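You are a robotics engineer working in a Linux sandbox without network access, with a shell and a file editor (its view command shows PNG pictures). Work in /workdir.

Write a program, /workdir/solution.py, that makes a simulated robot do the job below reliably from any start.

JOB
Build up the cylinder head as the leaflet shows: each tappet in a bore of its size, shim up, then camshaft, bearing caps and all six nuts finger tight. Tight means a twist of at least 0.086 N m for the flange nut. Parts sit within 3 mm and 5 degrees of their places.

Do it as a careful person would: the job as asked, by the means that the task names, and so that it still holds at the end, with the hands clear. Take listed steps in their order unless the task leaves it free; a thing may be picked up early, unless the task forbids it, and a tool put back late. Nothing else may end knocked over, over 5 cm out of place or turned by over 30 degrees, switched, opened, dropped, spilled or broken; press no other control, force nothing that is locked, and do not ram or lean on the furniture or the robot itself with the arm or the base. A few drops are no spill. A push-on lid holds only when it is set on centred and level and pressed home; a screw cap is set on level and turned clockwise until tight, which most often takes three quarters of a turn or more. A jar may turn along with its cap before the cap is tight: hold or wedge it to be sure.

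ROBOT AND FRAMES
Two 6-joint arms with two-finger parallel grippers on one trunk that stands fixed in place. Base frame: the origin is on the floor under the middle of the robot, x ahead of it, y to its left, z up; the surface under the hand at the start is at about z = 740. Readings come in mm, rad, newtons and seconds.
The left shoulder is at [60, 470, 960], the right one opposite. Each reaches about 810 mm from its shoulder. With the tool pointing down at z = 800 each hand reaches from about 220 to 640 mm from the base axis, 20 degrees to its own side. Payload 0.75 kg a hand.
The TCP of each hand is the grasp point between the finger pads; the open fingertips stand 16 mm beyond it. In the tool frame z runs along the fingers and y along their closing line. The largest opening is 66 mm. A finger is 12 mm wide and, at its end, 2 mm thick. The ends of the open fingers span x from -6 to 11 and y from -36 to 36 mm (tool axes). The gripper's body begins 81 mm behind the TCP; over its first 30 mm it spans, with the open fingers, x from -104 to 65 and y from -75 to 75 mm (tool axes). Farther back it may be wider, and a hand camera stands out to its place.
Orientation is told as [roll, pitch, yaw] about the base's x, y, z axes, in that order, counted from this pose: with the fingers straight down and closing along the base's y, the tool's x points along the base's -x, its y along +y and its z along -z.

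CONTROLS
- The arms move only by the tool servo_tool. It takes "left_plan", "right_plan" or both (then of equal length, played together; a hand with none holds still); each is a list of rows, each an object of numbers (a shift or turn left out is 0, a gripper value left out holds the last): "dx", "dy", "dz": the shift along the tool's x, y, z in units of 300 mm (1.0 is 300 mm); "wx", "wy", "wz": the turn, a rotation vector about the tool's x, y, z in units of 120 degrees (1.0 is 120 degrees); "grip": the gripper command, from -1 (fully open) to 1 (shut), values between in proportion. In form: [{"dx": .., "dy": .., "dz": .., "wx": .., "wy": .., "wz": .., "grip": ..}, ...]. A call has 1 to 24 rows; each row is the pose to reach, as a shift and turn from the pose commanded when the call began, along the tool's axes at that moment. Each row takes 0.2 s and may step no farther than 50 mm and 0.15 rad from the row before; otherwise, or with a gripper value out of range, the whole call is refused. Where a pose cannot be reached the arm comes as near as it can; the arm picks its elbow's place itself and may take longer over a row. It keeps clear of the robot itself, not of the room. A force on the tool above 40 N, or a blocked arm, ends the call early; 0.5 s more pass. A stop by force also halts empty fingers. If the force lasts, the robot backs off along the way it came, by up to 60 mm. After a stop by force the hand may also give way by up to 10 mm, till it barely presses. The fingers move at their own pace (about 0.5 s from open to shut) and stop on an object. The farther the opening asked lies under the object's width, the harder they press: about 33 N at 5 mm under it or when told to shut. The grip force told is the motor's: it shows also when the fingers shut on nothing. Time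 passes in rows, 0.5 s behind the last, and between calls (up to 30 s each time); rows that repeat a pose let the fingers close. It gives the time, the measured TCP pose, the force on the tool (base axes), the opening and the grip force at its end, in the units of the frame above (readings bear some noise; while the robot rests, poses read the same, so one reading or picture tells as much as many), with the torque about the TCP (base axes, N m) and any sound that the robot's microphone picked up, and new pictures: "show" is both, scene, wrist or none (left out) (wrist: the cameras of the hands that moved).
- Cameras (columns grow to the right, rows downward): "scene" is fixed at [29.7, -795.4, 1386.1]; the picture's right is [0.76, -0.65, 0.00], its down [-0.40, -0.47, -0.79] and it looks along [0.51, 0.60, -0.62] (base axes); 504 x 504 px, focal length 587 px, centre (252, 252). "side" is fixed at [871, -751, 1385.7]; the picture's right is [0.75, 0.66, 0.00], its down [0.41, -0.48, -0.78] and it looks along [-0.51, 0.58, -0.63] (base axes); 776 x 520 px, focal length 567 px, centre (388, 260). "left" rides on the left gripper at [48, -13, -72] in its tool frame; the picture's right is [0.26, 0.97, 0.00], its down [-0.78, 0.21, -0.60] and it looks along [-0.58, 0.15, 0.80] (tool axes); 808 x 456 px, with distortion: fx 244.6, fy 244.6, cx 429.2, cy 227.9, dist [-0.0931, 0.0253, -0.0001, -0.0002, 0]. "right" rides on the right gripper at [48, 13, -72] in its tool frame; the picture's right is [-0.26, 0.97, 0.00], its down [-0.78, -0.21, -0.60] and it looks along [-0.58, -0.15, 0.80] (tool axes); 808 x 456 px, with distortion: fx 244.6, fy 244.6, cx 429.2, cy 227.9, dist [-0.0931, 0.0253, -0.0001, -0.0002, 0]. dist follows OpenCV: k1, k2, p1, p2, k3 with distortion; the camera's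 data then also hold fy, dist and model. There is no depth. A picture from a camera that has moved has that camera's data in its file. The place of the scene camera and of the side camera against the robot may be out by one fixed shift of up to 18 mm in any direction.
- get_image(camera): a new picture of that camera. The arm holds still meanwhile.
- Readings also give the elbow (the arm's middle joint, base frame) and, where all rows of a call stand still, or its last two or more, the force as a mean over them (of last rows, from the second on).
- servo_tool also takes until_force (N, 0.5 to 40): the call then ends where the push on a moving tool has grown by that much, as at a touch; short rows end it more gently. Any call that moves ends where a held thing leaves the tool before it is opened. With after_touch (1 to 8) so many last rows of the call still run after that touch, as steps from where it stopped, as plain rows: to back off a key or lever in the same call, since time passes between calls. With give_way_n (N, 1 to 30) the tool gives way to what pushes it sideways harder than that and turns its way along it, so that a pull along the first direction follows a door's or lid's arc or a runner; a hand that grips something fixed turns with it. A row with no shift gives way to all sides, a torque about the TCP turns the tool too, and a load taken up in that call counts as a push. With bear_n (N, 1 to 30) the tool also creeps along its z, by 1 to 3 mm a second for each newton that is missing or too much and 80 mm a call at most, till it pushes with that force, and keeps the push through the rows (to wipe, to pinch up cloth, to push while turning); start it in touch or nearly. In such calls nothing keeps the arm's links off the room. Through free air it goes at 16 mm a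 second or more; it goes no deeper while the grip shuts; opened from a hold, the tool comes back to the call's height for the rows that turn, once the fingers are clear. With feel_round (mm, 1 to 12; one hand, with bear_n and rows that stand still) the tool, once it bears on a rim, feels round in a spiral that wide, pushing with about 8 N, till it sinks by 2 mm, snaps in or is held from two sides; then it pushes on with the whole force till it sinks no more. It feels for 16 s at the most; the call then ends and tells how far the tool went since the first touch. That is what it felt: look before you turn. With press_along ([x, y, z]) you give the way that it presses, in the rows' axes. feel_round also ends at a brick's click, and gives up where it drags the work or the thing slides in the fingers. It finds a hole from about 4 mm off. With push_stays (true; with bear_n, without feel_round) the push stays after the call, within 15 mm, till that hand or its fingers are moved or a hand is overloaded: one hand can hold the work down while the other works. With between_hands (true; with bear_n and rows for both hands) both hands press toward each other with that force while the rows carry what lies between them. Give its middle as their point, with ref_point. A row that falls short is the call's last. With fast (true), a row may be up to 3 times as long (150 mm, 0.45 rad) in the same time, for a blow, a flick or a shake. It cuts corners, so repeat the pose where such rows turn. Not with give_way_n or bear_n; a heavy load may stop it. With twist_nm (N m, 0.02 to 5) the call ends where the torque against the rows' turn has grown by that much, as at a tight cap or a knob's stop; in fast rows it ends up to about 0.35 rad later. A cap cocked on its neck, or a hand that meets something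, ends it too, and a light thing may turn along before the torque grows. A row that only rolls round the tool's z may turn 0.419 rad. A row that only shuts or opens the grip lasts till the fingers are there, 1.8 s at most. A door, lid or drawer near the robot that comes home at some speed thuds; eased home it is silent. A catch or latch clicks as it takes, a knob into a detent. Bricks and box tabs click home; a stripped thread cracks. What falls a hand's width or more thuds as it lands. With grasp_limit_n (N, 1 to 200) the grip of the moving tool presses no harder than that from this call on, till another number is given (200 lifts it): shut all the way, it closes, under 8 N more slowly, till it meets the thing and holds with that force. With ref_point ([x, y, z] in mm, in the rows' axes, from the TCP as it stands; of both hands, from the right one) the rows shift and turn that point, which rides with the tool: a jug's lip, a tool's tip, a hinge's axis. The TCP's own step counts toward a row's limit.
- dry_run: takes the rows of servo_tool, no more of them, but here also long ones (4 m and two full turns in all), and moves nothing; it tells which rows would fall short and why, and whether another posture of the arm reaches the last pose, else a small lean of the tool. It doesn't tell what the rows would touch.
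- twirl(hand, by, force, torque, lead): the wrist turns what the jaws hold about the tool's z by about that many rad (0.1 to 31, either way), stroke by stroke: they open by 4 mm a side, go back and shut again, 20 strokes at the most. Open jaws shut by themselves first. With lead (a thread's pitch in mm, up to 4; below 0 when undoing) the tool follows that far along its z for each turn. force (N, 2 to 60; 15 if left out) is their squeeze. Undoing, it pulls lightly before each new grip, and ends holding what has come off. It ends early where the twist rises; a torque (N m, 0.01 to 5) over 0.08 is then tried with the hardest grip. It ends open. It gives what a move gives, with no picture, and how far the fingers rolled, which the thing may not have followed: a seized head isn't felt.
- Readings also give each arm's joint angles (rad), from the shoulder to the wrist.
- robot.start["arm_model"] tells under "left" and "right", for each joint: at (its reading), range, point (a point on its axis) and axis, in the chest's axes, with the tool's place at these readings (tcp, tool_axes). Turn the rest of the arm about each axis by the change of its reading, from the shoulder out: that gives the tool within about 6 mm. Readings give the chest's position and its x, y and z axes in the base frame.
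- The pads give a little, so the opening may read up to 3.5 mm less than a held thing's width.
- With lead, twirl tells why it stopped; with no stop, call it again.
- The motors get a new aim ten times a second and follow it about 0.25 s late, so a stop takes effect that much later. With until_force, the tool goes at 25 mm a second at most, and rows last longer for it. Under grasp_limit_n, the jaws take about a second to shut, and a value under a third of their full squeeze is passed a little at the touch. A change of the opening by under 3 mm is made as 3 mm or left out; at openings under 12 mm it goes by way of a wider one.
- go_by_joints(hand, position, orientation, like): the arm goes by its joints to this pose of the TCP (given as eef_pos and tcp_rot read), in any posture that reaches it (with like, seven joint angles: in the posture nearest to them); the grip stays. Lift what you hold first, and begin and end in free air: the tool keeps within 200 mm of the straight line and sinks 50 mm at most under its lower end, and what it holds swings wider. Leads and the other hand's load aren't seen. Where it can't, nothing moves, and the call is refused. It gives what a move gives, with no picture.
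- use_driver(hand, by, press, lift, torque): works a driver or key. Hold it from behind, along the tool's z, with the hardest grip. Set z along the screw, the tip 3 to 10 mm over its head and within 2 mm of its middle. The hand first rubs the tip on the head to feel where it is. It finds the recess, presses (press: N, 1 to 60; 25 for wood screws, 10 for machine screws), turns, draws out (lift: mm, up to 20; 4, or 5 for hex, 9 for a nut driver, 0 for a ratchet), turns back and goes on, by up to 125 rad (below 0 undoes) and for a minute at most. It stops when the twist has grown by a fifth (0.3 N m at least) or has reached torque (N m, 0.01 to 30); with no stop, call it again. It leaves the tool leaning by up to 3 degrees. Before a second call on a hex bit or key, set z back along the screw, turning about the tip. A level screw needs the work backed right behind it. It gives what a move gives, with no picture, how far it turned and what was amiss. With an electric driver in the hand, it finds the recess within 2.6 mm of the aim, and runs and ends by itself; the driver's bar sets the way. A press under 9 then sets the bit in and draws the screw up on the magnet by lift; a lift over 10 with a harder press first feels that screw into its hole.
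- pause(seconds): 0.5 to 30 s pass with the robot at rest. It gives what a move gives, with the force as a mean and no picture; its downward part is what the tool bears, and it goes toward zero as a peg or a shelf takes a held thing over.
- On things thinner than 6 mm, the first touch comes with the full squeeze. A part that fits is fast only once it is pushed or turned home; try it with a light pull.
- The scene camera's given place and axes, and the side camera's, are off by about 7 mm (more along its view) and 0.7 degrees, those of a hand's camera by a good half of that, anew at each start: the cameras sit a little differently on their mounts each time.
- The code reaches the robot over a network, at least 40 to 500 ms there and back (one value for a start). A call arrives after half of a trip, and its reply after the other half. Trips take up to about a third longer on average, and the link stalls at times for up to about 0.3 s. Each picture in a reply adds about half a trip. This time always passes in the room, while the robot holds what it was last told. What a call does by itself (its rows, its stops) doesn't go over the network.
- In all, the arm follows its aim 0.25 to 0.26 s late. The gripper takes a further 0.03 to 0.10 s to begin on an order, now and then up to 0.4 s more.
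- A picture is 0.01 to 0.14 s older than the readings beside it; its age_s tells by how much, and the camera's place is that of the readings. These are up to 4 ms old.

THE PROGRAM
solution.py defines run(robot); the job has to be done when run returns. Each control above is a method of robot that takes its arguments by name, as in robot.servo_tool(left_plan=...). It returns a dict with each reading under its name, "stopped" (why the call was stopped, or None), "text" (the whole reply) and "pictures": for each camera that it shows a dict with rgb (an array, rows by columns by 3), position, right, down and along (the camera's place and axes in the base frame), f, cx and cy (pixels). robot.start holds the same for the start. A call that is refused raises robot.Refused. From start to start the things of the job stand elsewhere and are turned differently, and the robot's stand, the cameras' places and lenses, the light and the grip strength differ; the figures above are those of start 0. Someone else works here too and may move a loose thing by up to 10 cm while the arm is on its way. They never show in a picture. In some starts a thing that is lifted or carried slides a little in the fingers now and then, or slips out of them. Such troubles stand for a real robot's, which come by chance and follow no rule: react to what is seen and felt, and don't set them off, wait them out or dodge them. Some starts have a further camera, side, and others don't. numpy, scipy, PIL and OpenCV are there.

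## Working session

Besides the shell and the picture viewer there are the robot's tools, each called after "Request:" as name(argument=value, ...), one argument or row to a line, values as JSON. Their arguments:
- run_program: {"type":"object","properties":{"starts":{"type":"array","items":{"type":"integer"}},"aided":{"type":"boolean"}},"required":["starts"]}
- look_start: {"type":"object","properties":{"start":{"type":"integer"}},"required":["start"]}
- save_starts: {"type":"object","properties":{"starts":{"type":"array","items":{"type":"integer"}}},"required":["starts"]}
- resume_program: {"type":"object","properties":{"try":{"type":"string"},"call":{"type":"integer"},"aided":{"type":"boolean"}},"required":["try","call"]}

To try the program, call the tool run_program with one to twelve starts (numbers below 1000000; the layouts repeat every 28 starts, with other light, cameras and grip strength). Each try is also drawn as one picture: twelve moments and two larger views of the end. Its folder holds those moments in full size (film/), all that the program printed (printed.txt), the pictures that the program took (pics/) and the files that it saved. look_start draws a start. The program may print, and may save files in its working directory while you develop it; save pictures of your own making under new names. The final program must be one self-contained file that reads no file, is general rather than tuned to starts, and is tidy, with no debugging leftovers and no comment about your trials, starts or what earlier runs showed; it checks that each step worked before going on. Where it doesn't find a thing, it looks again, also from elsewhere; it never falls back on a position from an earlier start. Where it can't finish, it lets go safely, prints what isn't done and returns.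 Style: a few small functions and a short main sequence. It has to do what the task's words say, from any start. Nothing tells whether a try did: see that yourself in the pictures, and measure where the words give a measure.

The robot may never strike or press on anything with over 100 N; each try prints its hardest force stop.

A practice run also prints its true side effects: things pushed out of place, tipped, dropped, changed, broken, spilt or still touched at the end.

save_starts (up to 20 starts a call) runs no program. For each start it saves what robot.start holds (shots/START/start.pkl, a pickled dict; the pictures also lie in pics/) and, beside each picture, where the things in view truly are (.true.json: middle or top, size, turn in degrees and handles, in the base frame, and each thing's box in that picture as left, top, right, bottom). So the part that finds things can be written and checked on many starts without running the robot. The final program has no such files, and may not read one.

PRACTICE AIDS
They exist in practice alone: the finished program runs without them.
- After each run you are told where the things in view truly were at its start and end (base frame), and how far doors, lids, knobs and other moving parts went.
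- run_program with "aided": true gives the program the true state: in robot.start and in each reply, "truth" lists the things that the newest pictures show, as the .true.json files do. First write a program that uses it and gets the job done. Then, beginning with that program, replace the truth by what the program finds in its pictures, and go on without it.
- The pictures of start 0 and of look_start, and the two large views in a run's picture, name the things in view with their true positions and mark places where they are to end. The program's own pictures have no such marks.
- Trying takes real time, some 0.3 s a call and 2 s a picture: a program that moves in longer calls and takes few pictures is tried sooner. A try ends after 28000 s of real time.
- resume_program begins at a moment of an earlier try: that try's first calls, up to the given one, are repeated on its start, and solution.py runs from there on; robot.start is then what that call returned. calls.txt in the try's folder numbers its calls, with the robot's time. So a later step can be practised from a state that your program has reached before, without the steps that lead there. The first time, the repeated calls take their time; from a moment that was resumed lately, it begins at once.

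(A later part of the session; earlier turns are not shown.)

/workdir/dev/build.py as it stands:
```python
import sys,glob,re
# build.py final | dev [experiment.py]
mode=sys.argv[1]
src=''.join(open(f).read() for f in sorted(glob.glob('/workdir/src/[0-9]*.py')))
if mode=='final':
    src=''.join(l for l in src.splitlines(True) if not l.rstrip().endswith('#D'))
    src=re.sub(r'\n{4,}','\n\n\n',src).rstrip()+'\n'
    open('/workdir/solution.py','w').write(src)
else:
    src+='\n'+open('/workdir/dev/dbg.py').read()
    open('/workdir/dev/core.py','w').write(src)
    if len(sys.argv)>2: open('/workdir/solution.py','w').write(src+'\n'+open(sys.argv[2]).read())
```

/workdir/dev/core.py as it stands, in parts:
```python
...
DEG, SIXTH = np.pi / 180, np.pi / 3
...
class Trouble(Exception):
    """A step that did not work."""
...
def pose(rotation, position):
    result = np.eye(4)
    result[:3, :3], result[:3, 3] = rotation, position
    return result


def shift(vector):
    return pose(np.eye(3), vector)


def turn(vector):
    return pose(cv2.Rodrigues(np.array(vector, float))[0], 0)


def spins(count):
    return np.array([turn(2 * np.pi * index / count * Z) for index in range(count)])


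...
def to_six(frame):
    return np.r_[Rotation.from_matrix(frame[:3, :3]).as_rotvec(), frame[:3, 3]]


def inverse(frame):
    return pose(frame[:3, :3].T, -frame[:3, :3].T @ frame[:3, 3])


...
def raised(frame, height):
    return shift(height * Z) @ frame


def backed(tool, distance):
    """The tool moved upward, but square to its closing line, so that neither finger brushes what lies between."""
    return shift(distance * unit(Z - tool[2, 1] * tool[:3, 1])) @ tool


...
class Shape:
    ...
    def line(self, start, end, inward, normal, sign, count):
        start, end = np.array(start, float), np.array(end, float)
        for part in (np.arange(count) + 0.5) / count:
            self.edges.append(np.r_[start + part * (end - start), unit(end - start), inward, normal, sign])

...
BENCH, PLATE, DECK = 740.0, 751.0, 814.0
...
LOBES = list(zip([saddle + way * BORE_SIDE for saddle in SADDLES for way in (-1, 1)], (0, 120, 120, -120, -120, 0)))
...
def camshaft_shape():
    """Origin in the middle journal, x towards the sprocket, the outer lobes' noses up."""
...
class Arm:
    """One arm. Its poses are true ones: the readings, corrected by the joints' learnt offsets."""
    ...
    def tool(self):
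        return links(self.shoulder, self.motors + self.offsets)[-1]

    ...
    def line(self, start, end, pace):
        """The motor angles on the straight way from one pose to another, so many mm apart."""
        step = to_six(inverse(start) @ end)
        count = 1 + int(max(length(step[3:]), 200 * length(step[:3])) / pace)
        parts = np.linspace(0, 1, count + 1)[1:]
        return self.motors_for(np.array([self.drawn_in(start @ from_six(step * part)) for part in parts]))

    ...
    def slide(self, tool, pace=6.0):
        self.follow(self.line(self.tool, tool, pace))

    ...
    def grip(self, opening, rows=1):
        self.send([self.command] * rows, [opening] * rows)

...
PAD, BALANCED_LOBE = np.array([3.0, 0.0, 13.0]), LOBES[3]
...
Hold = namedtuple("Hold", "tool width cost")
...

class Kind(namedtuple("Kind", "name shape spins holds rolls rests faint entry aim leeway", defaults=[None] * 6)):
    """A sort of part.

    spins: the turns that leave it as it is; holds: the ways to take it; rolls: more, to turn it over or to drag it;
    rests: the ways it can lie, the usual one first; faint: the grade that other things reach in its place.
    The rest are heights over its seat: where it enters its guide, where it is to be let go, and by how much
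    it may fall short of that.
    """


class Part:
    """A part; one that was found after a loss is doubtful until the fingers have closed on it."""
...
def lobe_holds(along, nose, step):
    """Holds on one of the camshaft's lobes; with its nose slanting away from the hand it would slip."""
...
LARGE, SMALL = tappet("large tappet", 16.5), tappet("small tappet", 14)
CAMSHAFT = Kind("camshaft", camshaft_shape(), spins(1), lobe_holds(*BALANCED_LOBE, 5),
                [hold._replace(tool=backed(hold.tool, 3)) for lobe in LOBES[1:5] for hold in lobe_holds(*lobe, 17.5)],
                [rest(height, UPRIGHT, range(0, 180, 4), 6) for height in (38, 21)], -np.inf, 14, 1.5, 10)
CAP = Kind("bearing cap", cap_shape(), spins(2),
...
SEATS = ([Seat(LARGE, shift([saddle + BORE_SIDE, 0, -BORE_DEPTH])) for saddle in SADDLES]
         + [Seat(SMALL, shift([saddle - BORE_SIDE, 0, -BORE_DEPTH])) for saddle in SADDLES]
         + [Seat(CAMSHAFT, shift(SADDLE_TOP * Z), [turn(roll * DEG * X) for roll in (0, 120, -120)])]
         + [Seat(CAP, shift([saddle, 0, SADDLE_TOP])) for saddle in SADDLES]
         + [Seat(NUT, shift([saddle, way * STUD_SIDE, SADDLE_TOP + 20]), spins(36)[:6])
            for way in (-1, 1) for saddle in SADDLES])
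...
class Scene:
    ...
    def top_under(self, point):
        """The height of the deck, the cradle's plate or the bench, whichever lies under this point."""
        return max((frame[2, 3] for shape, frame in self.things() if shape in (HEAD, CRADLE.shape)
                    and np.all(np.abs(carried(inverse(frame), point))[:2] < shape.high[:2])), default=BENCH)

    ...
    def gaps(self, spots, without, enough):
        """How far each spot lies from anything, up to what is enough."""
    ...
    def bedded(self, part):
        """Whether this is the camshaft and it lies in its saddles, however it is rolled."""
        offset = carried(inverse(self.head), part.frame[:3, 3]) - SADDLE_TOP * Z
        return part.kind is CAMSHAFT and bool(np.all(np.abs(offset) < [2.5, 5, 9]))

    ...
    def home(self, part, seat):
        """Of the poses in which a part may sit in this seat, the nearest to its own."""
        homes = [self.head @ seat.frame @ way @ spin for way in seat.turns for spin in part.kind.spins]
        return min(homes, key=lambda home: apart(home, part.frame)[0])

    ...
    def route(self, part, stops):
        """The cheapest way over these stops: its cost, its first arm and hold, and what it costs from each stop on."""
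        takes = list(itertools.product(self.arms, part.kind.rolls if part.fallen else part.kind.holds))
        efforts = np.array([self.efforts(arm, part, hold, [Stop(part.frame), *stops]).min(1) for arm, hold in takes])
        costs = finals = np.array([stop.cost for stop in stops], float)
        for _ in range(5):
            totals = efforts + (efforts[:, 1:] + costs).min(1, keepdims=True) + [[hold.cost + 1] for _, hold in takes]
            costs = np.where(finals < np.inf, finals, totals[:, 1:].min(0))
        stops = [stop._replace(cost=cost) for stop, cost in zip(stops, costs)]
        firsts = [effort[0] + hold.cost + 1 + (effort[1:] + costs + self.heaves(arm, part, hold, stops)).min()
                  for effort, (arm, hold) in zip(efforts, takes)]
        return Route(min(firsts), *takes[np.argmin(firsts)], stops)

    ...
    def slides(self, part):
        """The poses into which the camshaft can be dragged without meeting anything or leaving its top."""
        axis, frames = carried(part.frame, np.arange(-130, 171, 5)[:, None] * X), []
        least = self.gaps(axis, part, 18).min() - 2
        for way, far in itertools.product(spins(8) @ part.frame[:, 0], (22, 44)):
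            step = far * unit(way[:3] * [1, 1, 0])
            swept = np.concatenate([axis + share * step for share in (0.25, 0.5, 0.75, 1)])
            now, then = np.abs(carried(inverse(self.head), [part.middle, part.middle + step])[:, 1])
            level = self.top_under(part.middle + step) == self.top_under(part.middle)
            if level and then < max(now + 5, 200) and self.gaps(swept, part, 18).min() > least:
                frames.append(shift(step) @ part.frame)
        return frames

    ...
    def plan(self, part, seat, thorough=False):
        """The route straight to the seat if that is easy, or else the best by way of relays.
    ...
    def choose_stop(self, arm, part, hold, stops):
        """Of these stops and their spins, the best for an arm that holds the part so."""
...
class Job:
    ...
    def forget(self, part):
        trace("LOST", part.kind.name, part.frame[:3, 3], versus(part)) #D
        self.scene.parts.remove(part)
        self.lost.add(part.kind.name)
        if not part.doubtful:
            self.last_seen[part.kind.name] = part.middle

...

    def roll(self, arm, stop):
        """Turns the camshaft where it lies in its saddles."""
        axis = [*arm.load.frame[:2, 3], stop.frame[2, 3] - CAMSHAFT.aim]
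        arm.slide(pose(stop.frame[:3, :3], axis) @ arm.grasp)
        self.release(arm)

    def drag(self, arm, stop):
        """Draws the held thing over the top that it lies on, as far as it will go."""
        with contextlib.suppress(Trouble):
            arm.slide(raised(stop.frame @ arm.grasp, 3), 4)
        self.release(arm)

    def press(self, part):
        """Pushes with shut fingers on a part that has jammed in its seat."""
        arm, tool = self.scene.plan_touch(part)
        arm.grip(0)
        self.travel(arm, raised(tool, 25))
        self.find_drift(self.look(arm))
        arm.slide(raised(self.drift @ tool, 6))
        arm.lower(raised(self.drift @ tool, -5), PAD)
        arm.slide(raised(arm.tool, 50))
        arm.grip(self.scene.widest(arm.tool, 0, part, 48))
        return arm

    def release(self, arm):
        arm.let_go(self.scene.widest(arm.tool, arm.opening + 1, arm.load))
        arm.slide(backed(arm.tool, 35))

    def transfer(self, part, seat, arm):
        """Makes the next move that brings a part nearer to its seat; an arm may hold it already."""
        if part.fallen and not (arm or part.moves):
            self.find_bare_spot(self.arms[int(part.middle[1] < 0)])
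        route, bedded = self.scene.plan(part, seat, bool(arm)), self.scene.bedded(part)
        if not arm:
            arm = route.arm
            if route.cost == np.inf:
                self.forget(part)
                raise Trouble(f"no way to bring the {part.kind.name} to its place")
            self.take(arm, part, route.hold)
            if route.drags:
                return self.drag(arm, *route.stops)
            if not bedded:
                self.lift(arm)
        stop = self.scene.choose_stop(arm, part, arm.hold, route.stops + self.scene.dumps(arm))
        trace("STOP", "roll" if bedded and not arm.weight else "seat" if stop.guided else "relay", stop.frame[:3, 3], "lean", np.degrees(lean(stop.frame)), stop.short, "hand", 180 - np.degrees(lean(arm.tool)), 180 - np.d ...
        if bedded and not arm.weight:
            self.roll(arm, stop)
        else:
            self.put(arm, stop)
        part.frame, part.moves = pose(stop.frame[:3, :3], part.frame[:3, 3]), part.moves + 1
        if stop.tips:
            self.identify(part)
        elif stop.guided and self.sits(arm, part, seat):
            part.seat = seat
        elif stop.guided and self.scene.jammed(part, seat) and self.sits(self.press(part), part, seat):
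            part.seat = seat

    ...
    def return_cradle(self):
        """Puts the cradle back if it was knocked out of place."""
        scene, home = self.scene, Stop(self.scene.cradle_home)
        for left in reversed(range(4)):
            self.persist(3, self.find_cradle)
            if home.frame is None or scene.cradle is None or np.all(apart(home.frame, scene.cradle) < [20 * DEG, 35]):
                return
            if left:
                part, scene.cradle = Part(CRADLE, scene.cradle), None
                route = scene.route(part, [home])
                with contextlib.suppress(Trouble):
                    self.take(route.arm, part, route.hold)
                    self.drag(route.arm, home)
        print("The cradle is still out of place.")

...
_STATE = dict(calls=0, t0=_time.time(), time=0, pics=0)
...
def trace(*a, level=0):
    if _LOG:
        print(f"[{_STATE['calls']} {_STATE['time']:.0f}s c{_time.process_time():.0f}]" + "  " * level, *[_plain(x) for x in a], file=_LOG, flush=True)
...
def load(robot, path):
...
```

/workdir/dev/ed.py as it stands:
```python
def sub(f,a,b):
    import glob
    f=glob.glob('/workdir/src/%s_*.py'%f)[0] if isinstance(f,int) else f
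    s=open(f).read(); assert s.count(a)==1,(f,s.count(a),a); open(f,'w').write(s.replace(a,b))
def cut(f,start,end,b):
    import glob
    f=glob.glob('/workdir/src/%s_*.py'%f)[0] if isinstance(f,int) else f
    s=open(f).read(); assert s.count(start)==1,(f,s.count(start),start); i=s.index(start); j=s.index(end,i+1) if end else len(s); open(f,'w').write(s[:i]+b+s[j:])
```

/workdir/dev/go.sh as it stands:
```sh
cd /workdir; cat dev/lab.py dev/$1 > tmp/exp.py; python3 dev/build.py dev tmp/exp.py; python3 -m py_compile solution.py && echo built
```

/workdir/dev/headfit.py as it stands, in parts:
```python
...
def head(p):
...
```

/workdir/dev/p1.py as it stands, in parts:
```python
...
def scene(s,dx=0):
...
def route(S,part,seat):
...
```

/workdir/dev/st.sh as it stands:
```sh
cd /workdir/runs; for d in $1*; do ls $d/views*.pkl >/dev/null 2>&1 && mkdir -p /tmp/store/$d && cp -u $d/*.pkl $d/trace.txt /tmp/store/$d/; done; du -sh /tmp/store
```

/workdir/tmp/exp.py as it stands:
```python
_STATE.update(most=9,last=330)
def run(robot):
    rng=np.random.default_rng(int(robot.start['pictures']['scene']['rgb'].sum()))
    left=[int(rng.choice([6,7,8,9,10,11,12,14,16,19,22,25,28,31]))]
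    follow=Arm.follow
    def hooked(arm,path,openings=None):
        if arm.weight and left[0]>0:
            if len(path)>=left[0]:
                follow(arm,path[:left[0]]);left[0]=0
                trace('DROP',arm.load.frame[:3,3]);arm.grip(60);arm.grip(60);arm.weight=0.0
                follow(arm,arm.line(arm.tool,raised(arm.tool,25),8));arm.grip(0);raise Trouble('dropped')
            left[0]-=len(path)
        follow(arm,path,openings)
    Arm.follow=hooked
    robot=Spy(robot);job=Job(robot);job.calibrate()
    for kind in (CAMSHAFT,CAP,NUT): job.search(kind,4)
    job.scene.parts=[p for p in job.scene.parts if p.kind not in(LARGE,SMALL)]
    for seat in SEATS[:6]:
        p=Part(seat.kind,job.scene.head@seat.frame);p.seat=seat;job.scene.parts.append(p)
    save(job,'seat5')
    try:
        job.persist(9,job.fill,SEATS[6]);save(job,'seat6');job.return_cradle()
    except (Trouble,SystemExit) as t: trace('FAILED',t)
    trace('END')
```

```bash
cd /workdir && sh dev/st.sh 044 >/dev/null; awk -F'[][ ]' '$2>=68 && $2<=156' runs/044_start6/trace.txt | grep -vE "send|cross" | sed 's/ [0-9]*s c[0-9]*\]/]/' | cut -c1-140 | awk '/centre|lower/{n++; if(n%3!=1) next} {print}' | head -70; cat dev/sheet.py | head -20
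```

```text
[68] CRADLE (51, 1.0) [-0 0 -0.9 0.7 5.5 -0.9]
[68] PLAN camshaft [377.9 -27.3 790.4] right 4.04 tilt 0  DRAG [-21.68   3.74   0.  ]
[72] locate (261, 0.77) [1.9 0 -0 -0.1 -0.4 0.2]
[75] locate (243, 0.76) [-0 -0 -0.1 -0.2 -0.7 0.5]
[75]   centre [1.7 0.2 10.1]
[77]   lower [-0.3 2.1 1.2] strain 0.0
[79] locate (229, 0.73) [-0.1 0 0.1 0.2 0.4 -0.6]
[79] grasp error [0.1 -0.2 -0 0.8 -0.8 -0.5] TRUE [379.0, -14.0, 792.0] yaw -100.0 tilt 16 off [ 3.   6.4 -1.3]
[80] shut 40.0 39.7
[83] PLAN camshaft [359.5 -25.9 791.3] right 3.72 tilt 10  
[89] locate (157, 0.71) [-0.4 -0.9 0.6 -1.1 -1.2 -1.7]
[92] locate (131, 0.64) [0 0.1 -0.1 0.3 -0 -0.1]
[92]   centre [-7.3 2 12.3]
[95]   centre [-1.7 2.3 10.5]
[97]   centre [-1.6 2.3 11.4]
[100]   centre [-1.6 2.2 11.2]
[103] locate (120, 0.61) [-0.1 0.2 -0.1 0.3 -1.5 -0.2]
[103] grasp error [-0.2 0.6 0.1 3.5 3.6 9.5] TRUE [362.0, -12.0, 791.0] yaw -100.0 tilt 23 off [ 4.   4.9 -0.8]
[104]   centre [-1.2 2.4 9.5]
[107]   centre [-1.2 2.2 9.5]
[109]   centre [-0.9 2.2 10.5]
[112]   centre [-0.9 2.2 10.5]
[114] locate (109, 0.55) [-0 0.2 0.3 0.3 -0.3 -0.6]
[114] grasp error [-0.6 0.6 -0 3.3 4.8 8.4] TRUE [362.0, -12.0, 791.0] yaw -100.0 tilt 33 off [ 4.5  5.1 -1.4]
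[114] TROUBLE the fingers missed the camshaft
[115] PLAN camshaft [363.1 -26.8 789.7] right 4.03 tilt 0  DRAG [ -3.71 -21.69   0.  ]
[121] locate (244, 0.78) [-15.5 -0.2 0.2 0.1 1 0.4]
[121] TROUBLE the camshaft has turned
[122] PLAN camshaft [362 -26.5 789.8] right 4.01 tilt 0  DRAG [ -7.2  -43.41   0.  ]
[126] locate (260, 0.77) [0.1 0 -0 -0.2 -0.1 -0.1]
[129] locate (222, 0.7) [-0 -0.1 -0 -0.2 0.1 -0.1]
[131]   centre [-0.3 0.2 3.6]
[132]   centre [0.3 -0 1]
[133] locate (215, 0.69) [-0.1 -0 -0 0.3 -0.3 0.1]
[133] grasp error [0 -0.2 -0 -0.2 0.2 -0.2] TRUE [363.0, -12.0, 791.0] yaw -100.0 tilt 34 off [ 2.7  5.4 -1. ]
[134] shut 40.0 39.7
[137] PLAN camshaft [353.2 -69.7 790.2] right 2.0 tilt 15  
[143] locate (67, 0.32) [27.4 1.8 4 -8.4 -9.4 -8.3]
[143] TROUBLE the camshaft has turned
[144] PLAN camshaft [364.1 -80 788.2] right 2.0 tilt 15  
[150] locate (138, 0.56) [-31.1 0.1 -5.7 5.1 14.6 -5.6]
[150] TROUBLE the camshaft has turned
[151] PLAN camshaft [350.6 -73.8 781.2] left 4.77 tilt -25  
import sys,glob; sys.path.insert(0,'/workdir/dev')
from core import *
def sheet(run,calls,out,k=3,half=70,draw=True):
    ims=[]
    for v in kept('/tmp/store/'+run,min(calls),max(calls)):
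        d=v.info
        if d['call'] in calls and d['kind']:
            K=KIND[d['kind']];F=d['frame']
            im=drawn(v,[(K.shape,F)] if draw else [],k,(carried(F,(K.shape.low+K.shape.high)/2),half));cv2.putText(im,'%s %d'%(d['tag'],d['call']),(5,15),0,.5,(0,255,255));ims.append(im)
    while len(ims)%3: ims.append(ims[0]*0)
    cv2.imwrite(out,np.vstack([np.hstack(ims[i:i+3]) for i in range(0,len(ims),3)]))
if __name__=='__main__': sheet(sys.argv[1],eval(sys.argv[2]),'/workdir/tmp/z.png',*map(eval,sys.argv[3:]))
```

```bash
cd /workdir && cat > tmp/e.py <<'EOF'
from ed import *
sub(5,'''CAMSHAFT = Kind("camshaft", camshaft_shape(), spins(1), lobe_holds(*BALANCED_LOBE, 5),
                [hold._replace(tool=backed(hold.tool, 3)) for lobe in LOBES[1:5] for hold in lobe_holds(*lobe, 17.5)],
''','''CAMSHAFT = Kind("camshaft", camshaft_shape(), spins(1), lobe_holds(*BALANCED_LOBE, 5),
                [Hold(backed(tool, 2), width, cost + 1) for lobe in LOBES for tool, width, cost in lobe_holds(*lobe, 17.5)],
''')
sub(6,'''        takes = list(itertools.product(self.arms, part.kind.rolls if part.fallen else part.kind.holds))
''','''        holds = part.kind.holds * (not part.fallen) + part.kind.rolls * (part.fallen or self.bedded(part))
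        takes = list(itertools.product(self.arms, holds))
''')
sub(5,'''defaults=[None] * 6)''','''defaults=[[]] * 6)''')
sub(6,'''        least = self.gaps(axis, part, 18).min() - 2
        for way, far in itertools.product(spins(8) @ part.frame[:, 0], (22, 44)):
''','''        least, top = self.gaps(axis, part, 18).min() - 2, self.top_under(part.middle)
        for way, far in itertools.product(spins(2 if top == PLATE else 8) @ part.frame[:, 0], (18, 40)):
''')
sub(6,'''            level = self.top_under(part.middle + step) == self.top_under(part.middle)
            if level and then''','''            level = self.top_under(part.middle + step) == top
            if level and then''')
sub(7,'''                return self.drag(arm, *route.stops)
''','''                self.drag(arm, raised(route.stops[0].frame, 3))
                return self.forget(part)
''')
sub(7,'''                    self.drag(route.arm, home)
''','''                    self.drag(route.arm, raised(home.frame, 3))
''')
cut(7,'    def roll(self, arm, stop):','    def press(','''    def drag(self, arm, frame):
        """Shifts or turns the held thing where it lies, as far as it will go toward this pose, and lets go."""
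        with contextlib.suppress(Trouble):
            arm.slide(frame @ arm.grasp)
        self.release(arm)

''')
sub(7,'''            self.roll(arm, stop)
''','''            self.drag(arm, pose(stop.frame[:3, :3], [*part.frame[:2, 3], stop.frame[2, 3] - CAMSHAFT.aim]))
''')
EOF
dev/py ../tmp/e.py; python3 dev/build.py dev
cat > dev/p11.py <<'EOF'
from p1 import *
for s in map(int,sys.argv[1:]):
    S=scene(s);part=next(p for p in S.parts if p.kind is CAMSHAFT);seat=SEATS[6];o='';t0=time.time()
    S.parts=[p for p in S.parts if p.kind not in(LARGE,SMALL)]+[Part(x.kind,S.head@x.frame) for x in SEATS[:6]]
    for r in (7,25,58,79,99,140,190,-80,-35):
        part.frame=S.head@seat.frame@turn(r*DEG*X)
        c,arm,h,stops,_=S.plan(part,seat)
        if c==np.inf: o+=' %d:NO'%r;continue
        st=S.choose_stop(arm,part,h,stops)
        o+=' %d>%d(%s%d c%.0f)'%(r,round(np.degrees(to_six(inverse(S.head)@st.frame)[0])),arm.side[0],(h.tool@shift(PAD))[0,3],c)
    print(s,o,'%.0fs'%((time.time()-t0)/9),flush=True)
EOF
(dev/py p11.py 12 21 > tmp/o1.txt &  dev/py p11.py 23 2 > tmp/o2.txt; wait); cat tmp/o1.txt tmp/o2.txt
```

```text
12  7>0(r-118 c3) 25>0(r-118 c4) 58>0(r-118 c6) 79>50(r-118 c8) 99>90(r-118 c9) 140>120(r-118 c7) 190>170(r-118 c10) -80>-120(r-118 c8) -35>-30(r-118 c6) 17s
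21  7>0(l65 c3) 25>0(l118 c3) 58>0(l118 c5) 79>20(l118 c7) 99>90(l26 c8) 140>120(l26 c5) 190>170(l26 c9) -80>-100(l118 c8) -35>-20(l118 c6) 17s
23  7>0(r-118 c2) 25>0(r-118 c3) 58>0(r-118 c5) 79>40(r-118 c7) 99>100(r-118 c9) 140>120(r-26 c6) 190>170(r-118 c10) -80>-120(r-65 c6) -35>-20(r-118 c6) 17s
2  7>0(r26 c1) 25>0(r26 c2) 58>0(r-118 c3) 79>0(r-118 c3) 99>120(r26 c4) 140>120(r26 c4) 190>-120(r-26 c7) -80>-120(r-118 c4) -35>0(r-118 c2) 25s
```

```bash
cd /workdir && cat > tmp/e.py <<'EOF'
from ed import *
sub(5,'''CAMSHAFT = Kind("camshaft", camshaft_shape(), spins(1), lobe_holds(*BALANCED_LOBE, 5),
                [Hold(backed(tool, 2), width, cost + 1) for lobe in LOBES for tool, width, cost in lobe_holds(*lobe, 17.5)],
''','''CAMSHAFT = Kind("camshaft", camshaft_shape(), spins(1), lobe_holds(*BALANCED_LOBE, 5),
                [Hold(backed(hold.tool, 2), hold.width, hold.cost + 1)
                 for lobe in LOBES for hold in lobe_holds(*lobe, 17.5)],
''')
EOF
dev/py ../tmp/e.py
cat > dev/y12.py <<'EOF'
_STATE.update(most=22,last=2100)
_run=run
def run(robot):
    rng=np.random.default_rng(int(robot.start['pictures']['scene']['rgb'].sum()))
    left=[int(rng.choice([6,7,8,9,10,11,12,14,16,19,22,0,0,0,0,0,0,0]))]
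    follow=Arm.follow
    def hooked(arm,path,openings=None):
        if arm.weight and left[0]>0:
            if len(path)>=left[0]:
                follow(arm,path[:left[0]]);left[0]=0
                trace('DROP',arm.load.frame[:3,3]);arm.grip(60);arm.grip(60);arm.weight=0.0
                follow(arm,arm.line(arm.tool,raised(arm.tool,25),8));arm.grip(0);raise Trouble('the camshaft was DROPPED')
            left[0]-=len(path)
        follow(arm,path,openings)
    Arm.follow=hooked
    try: _run(robot)
    except SystemExit as t: trace('END FAILED',t)
EOF
sh dev/go.sh y12.py; rm -rf tmp/src_045; cp -r src tmp/src_045
```

```text
built
```

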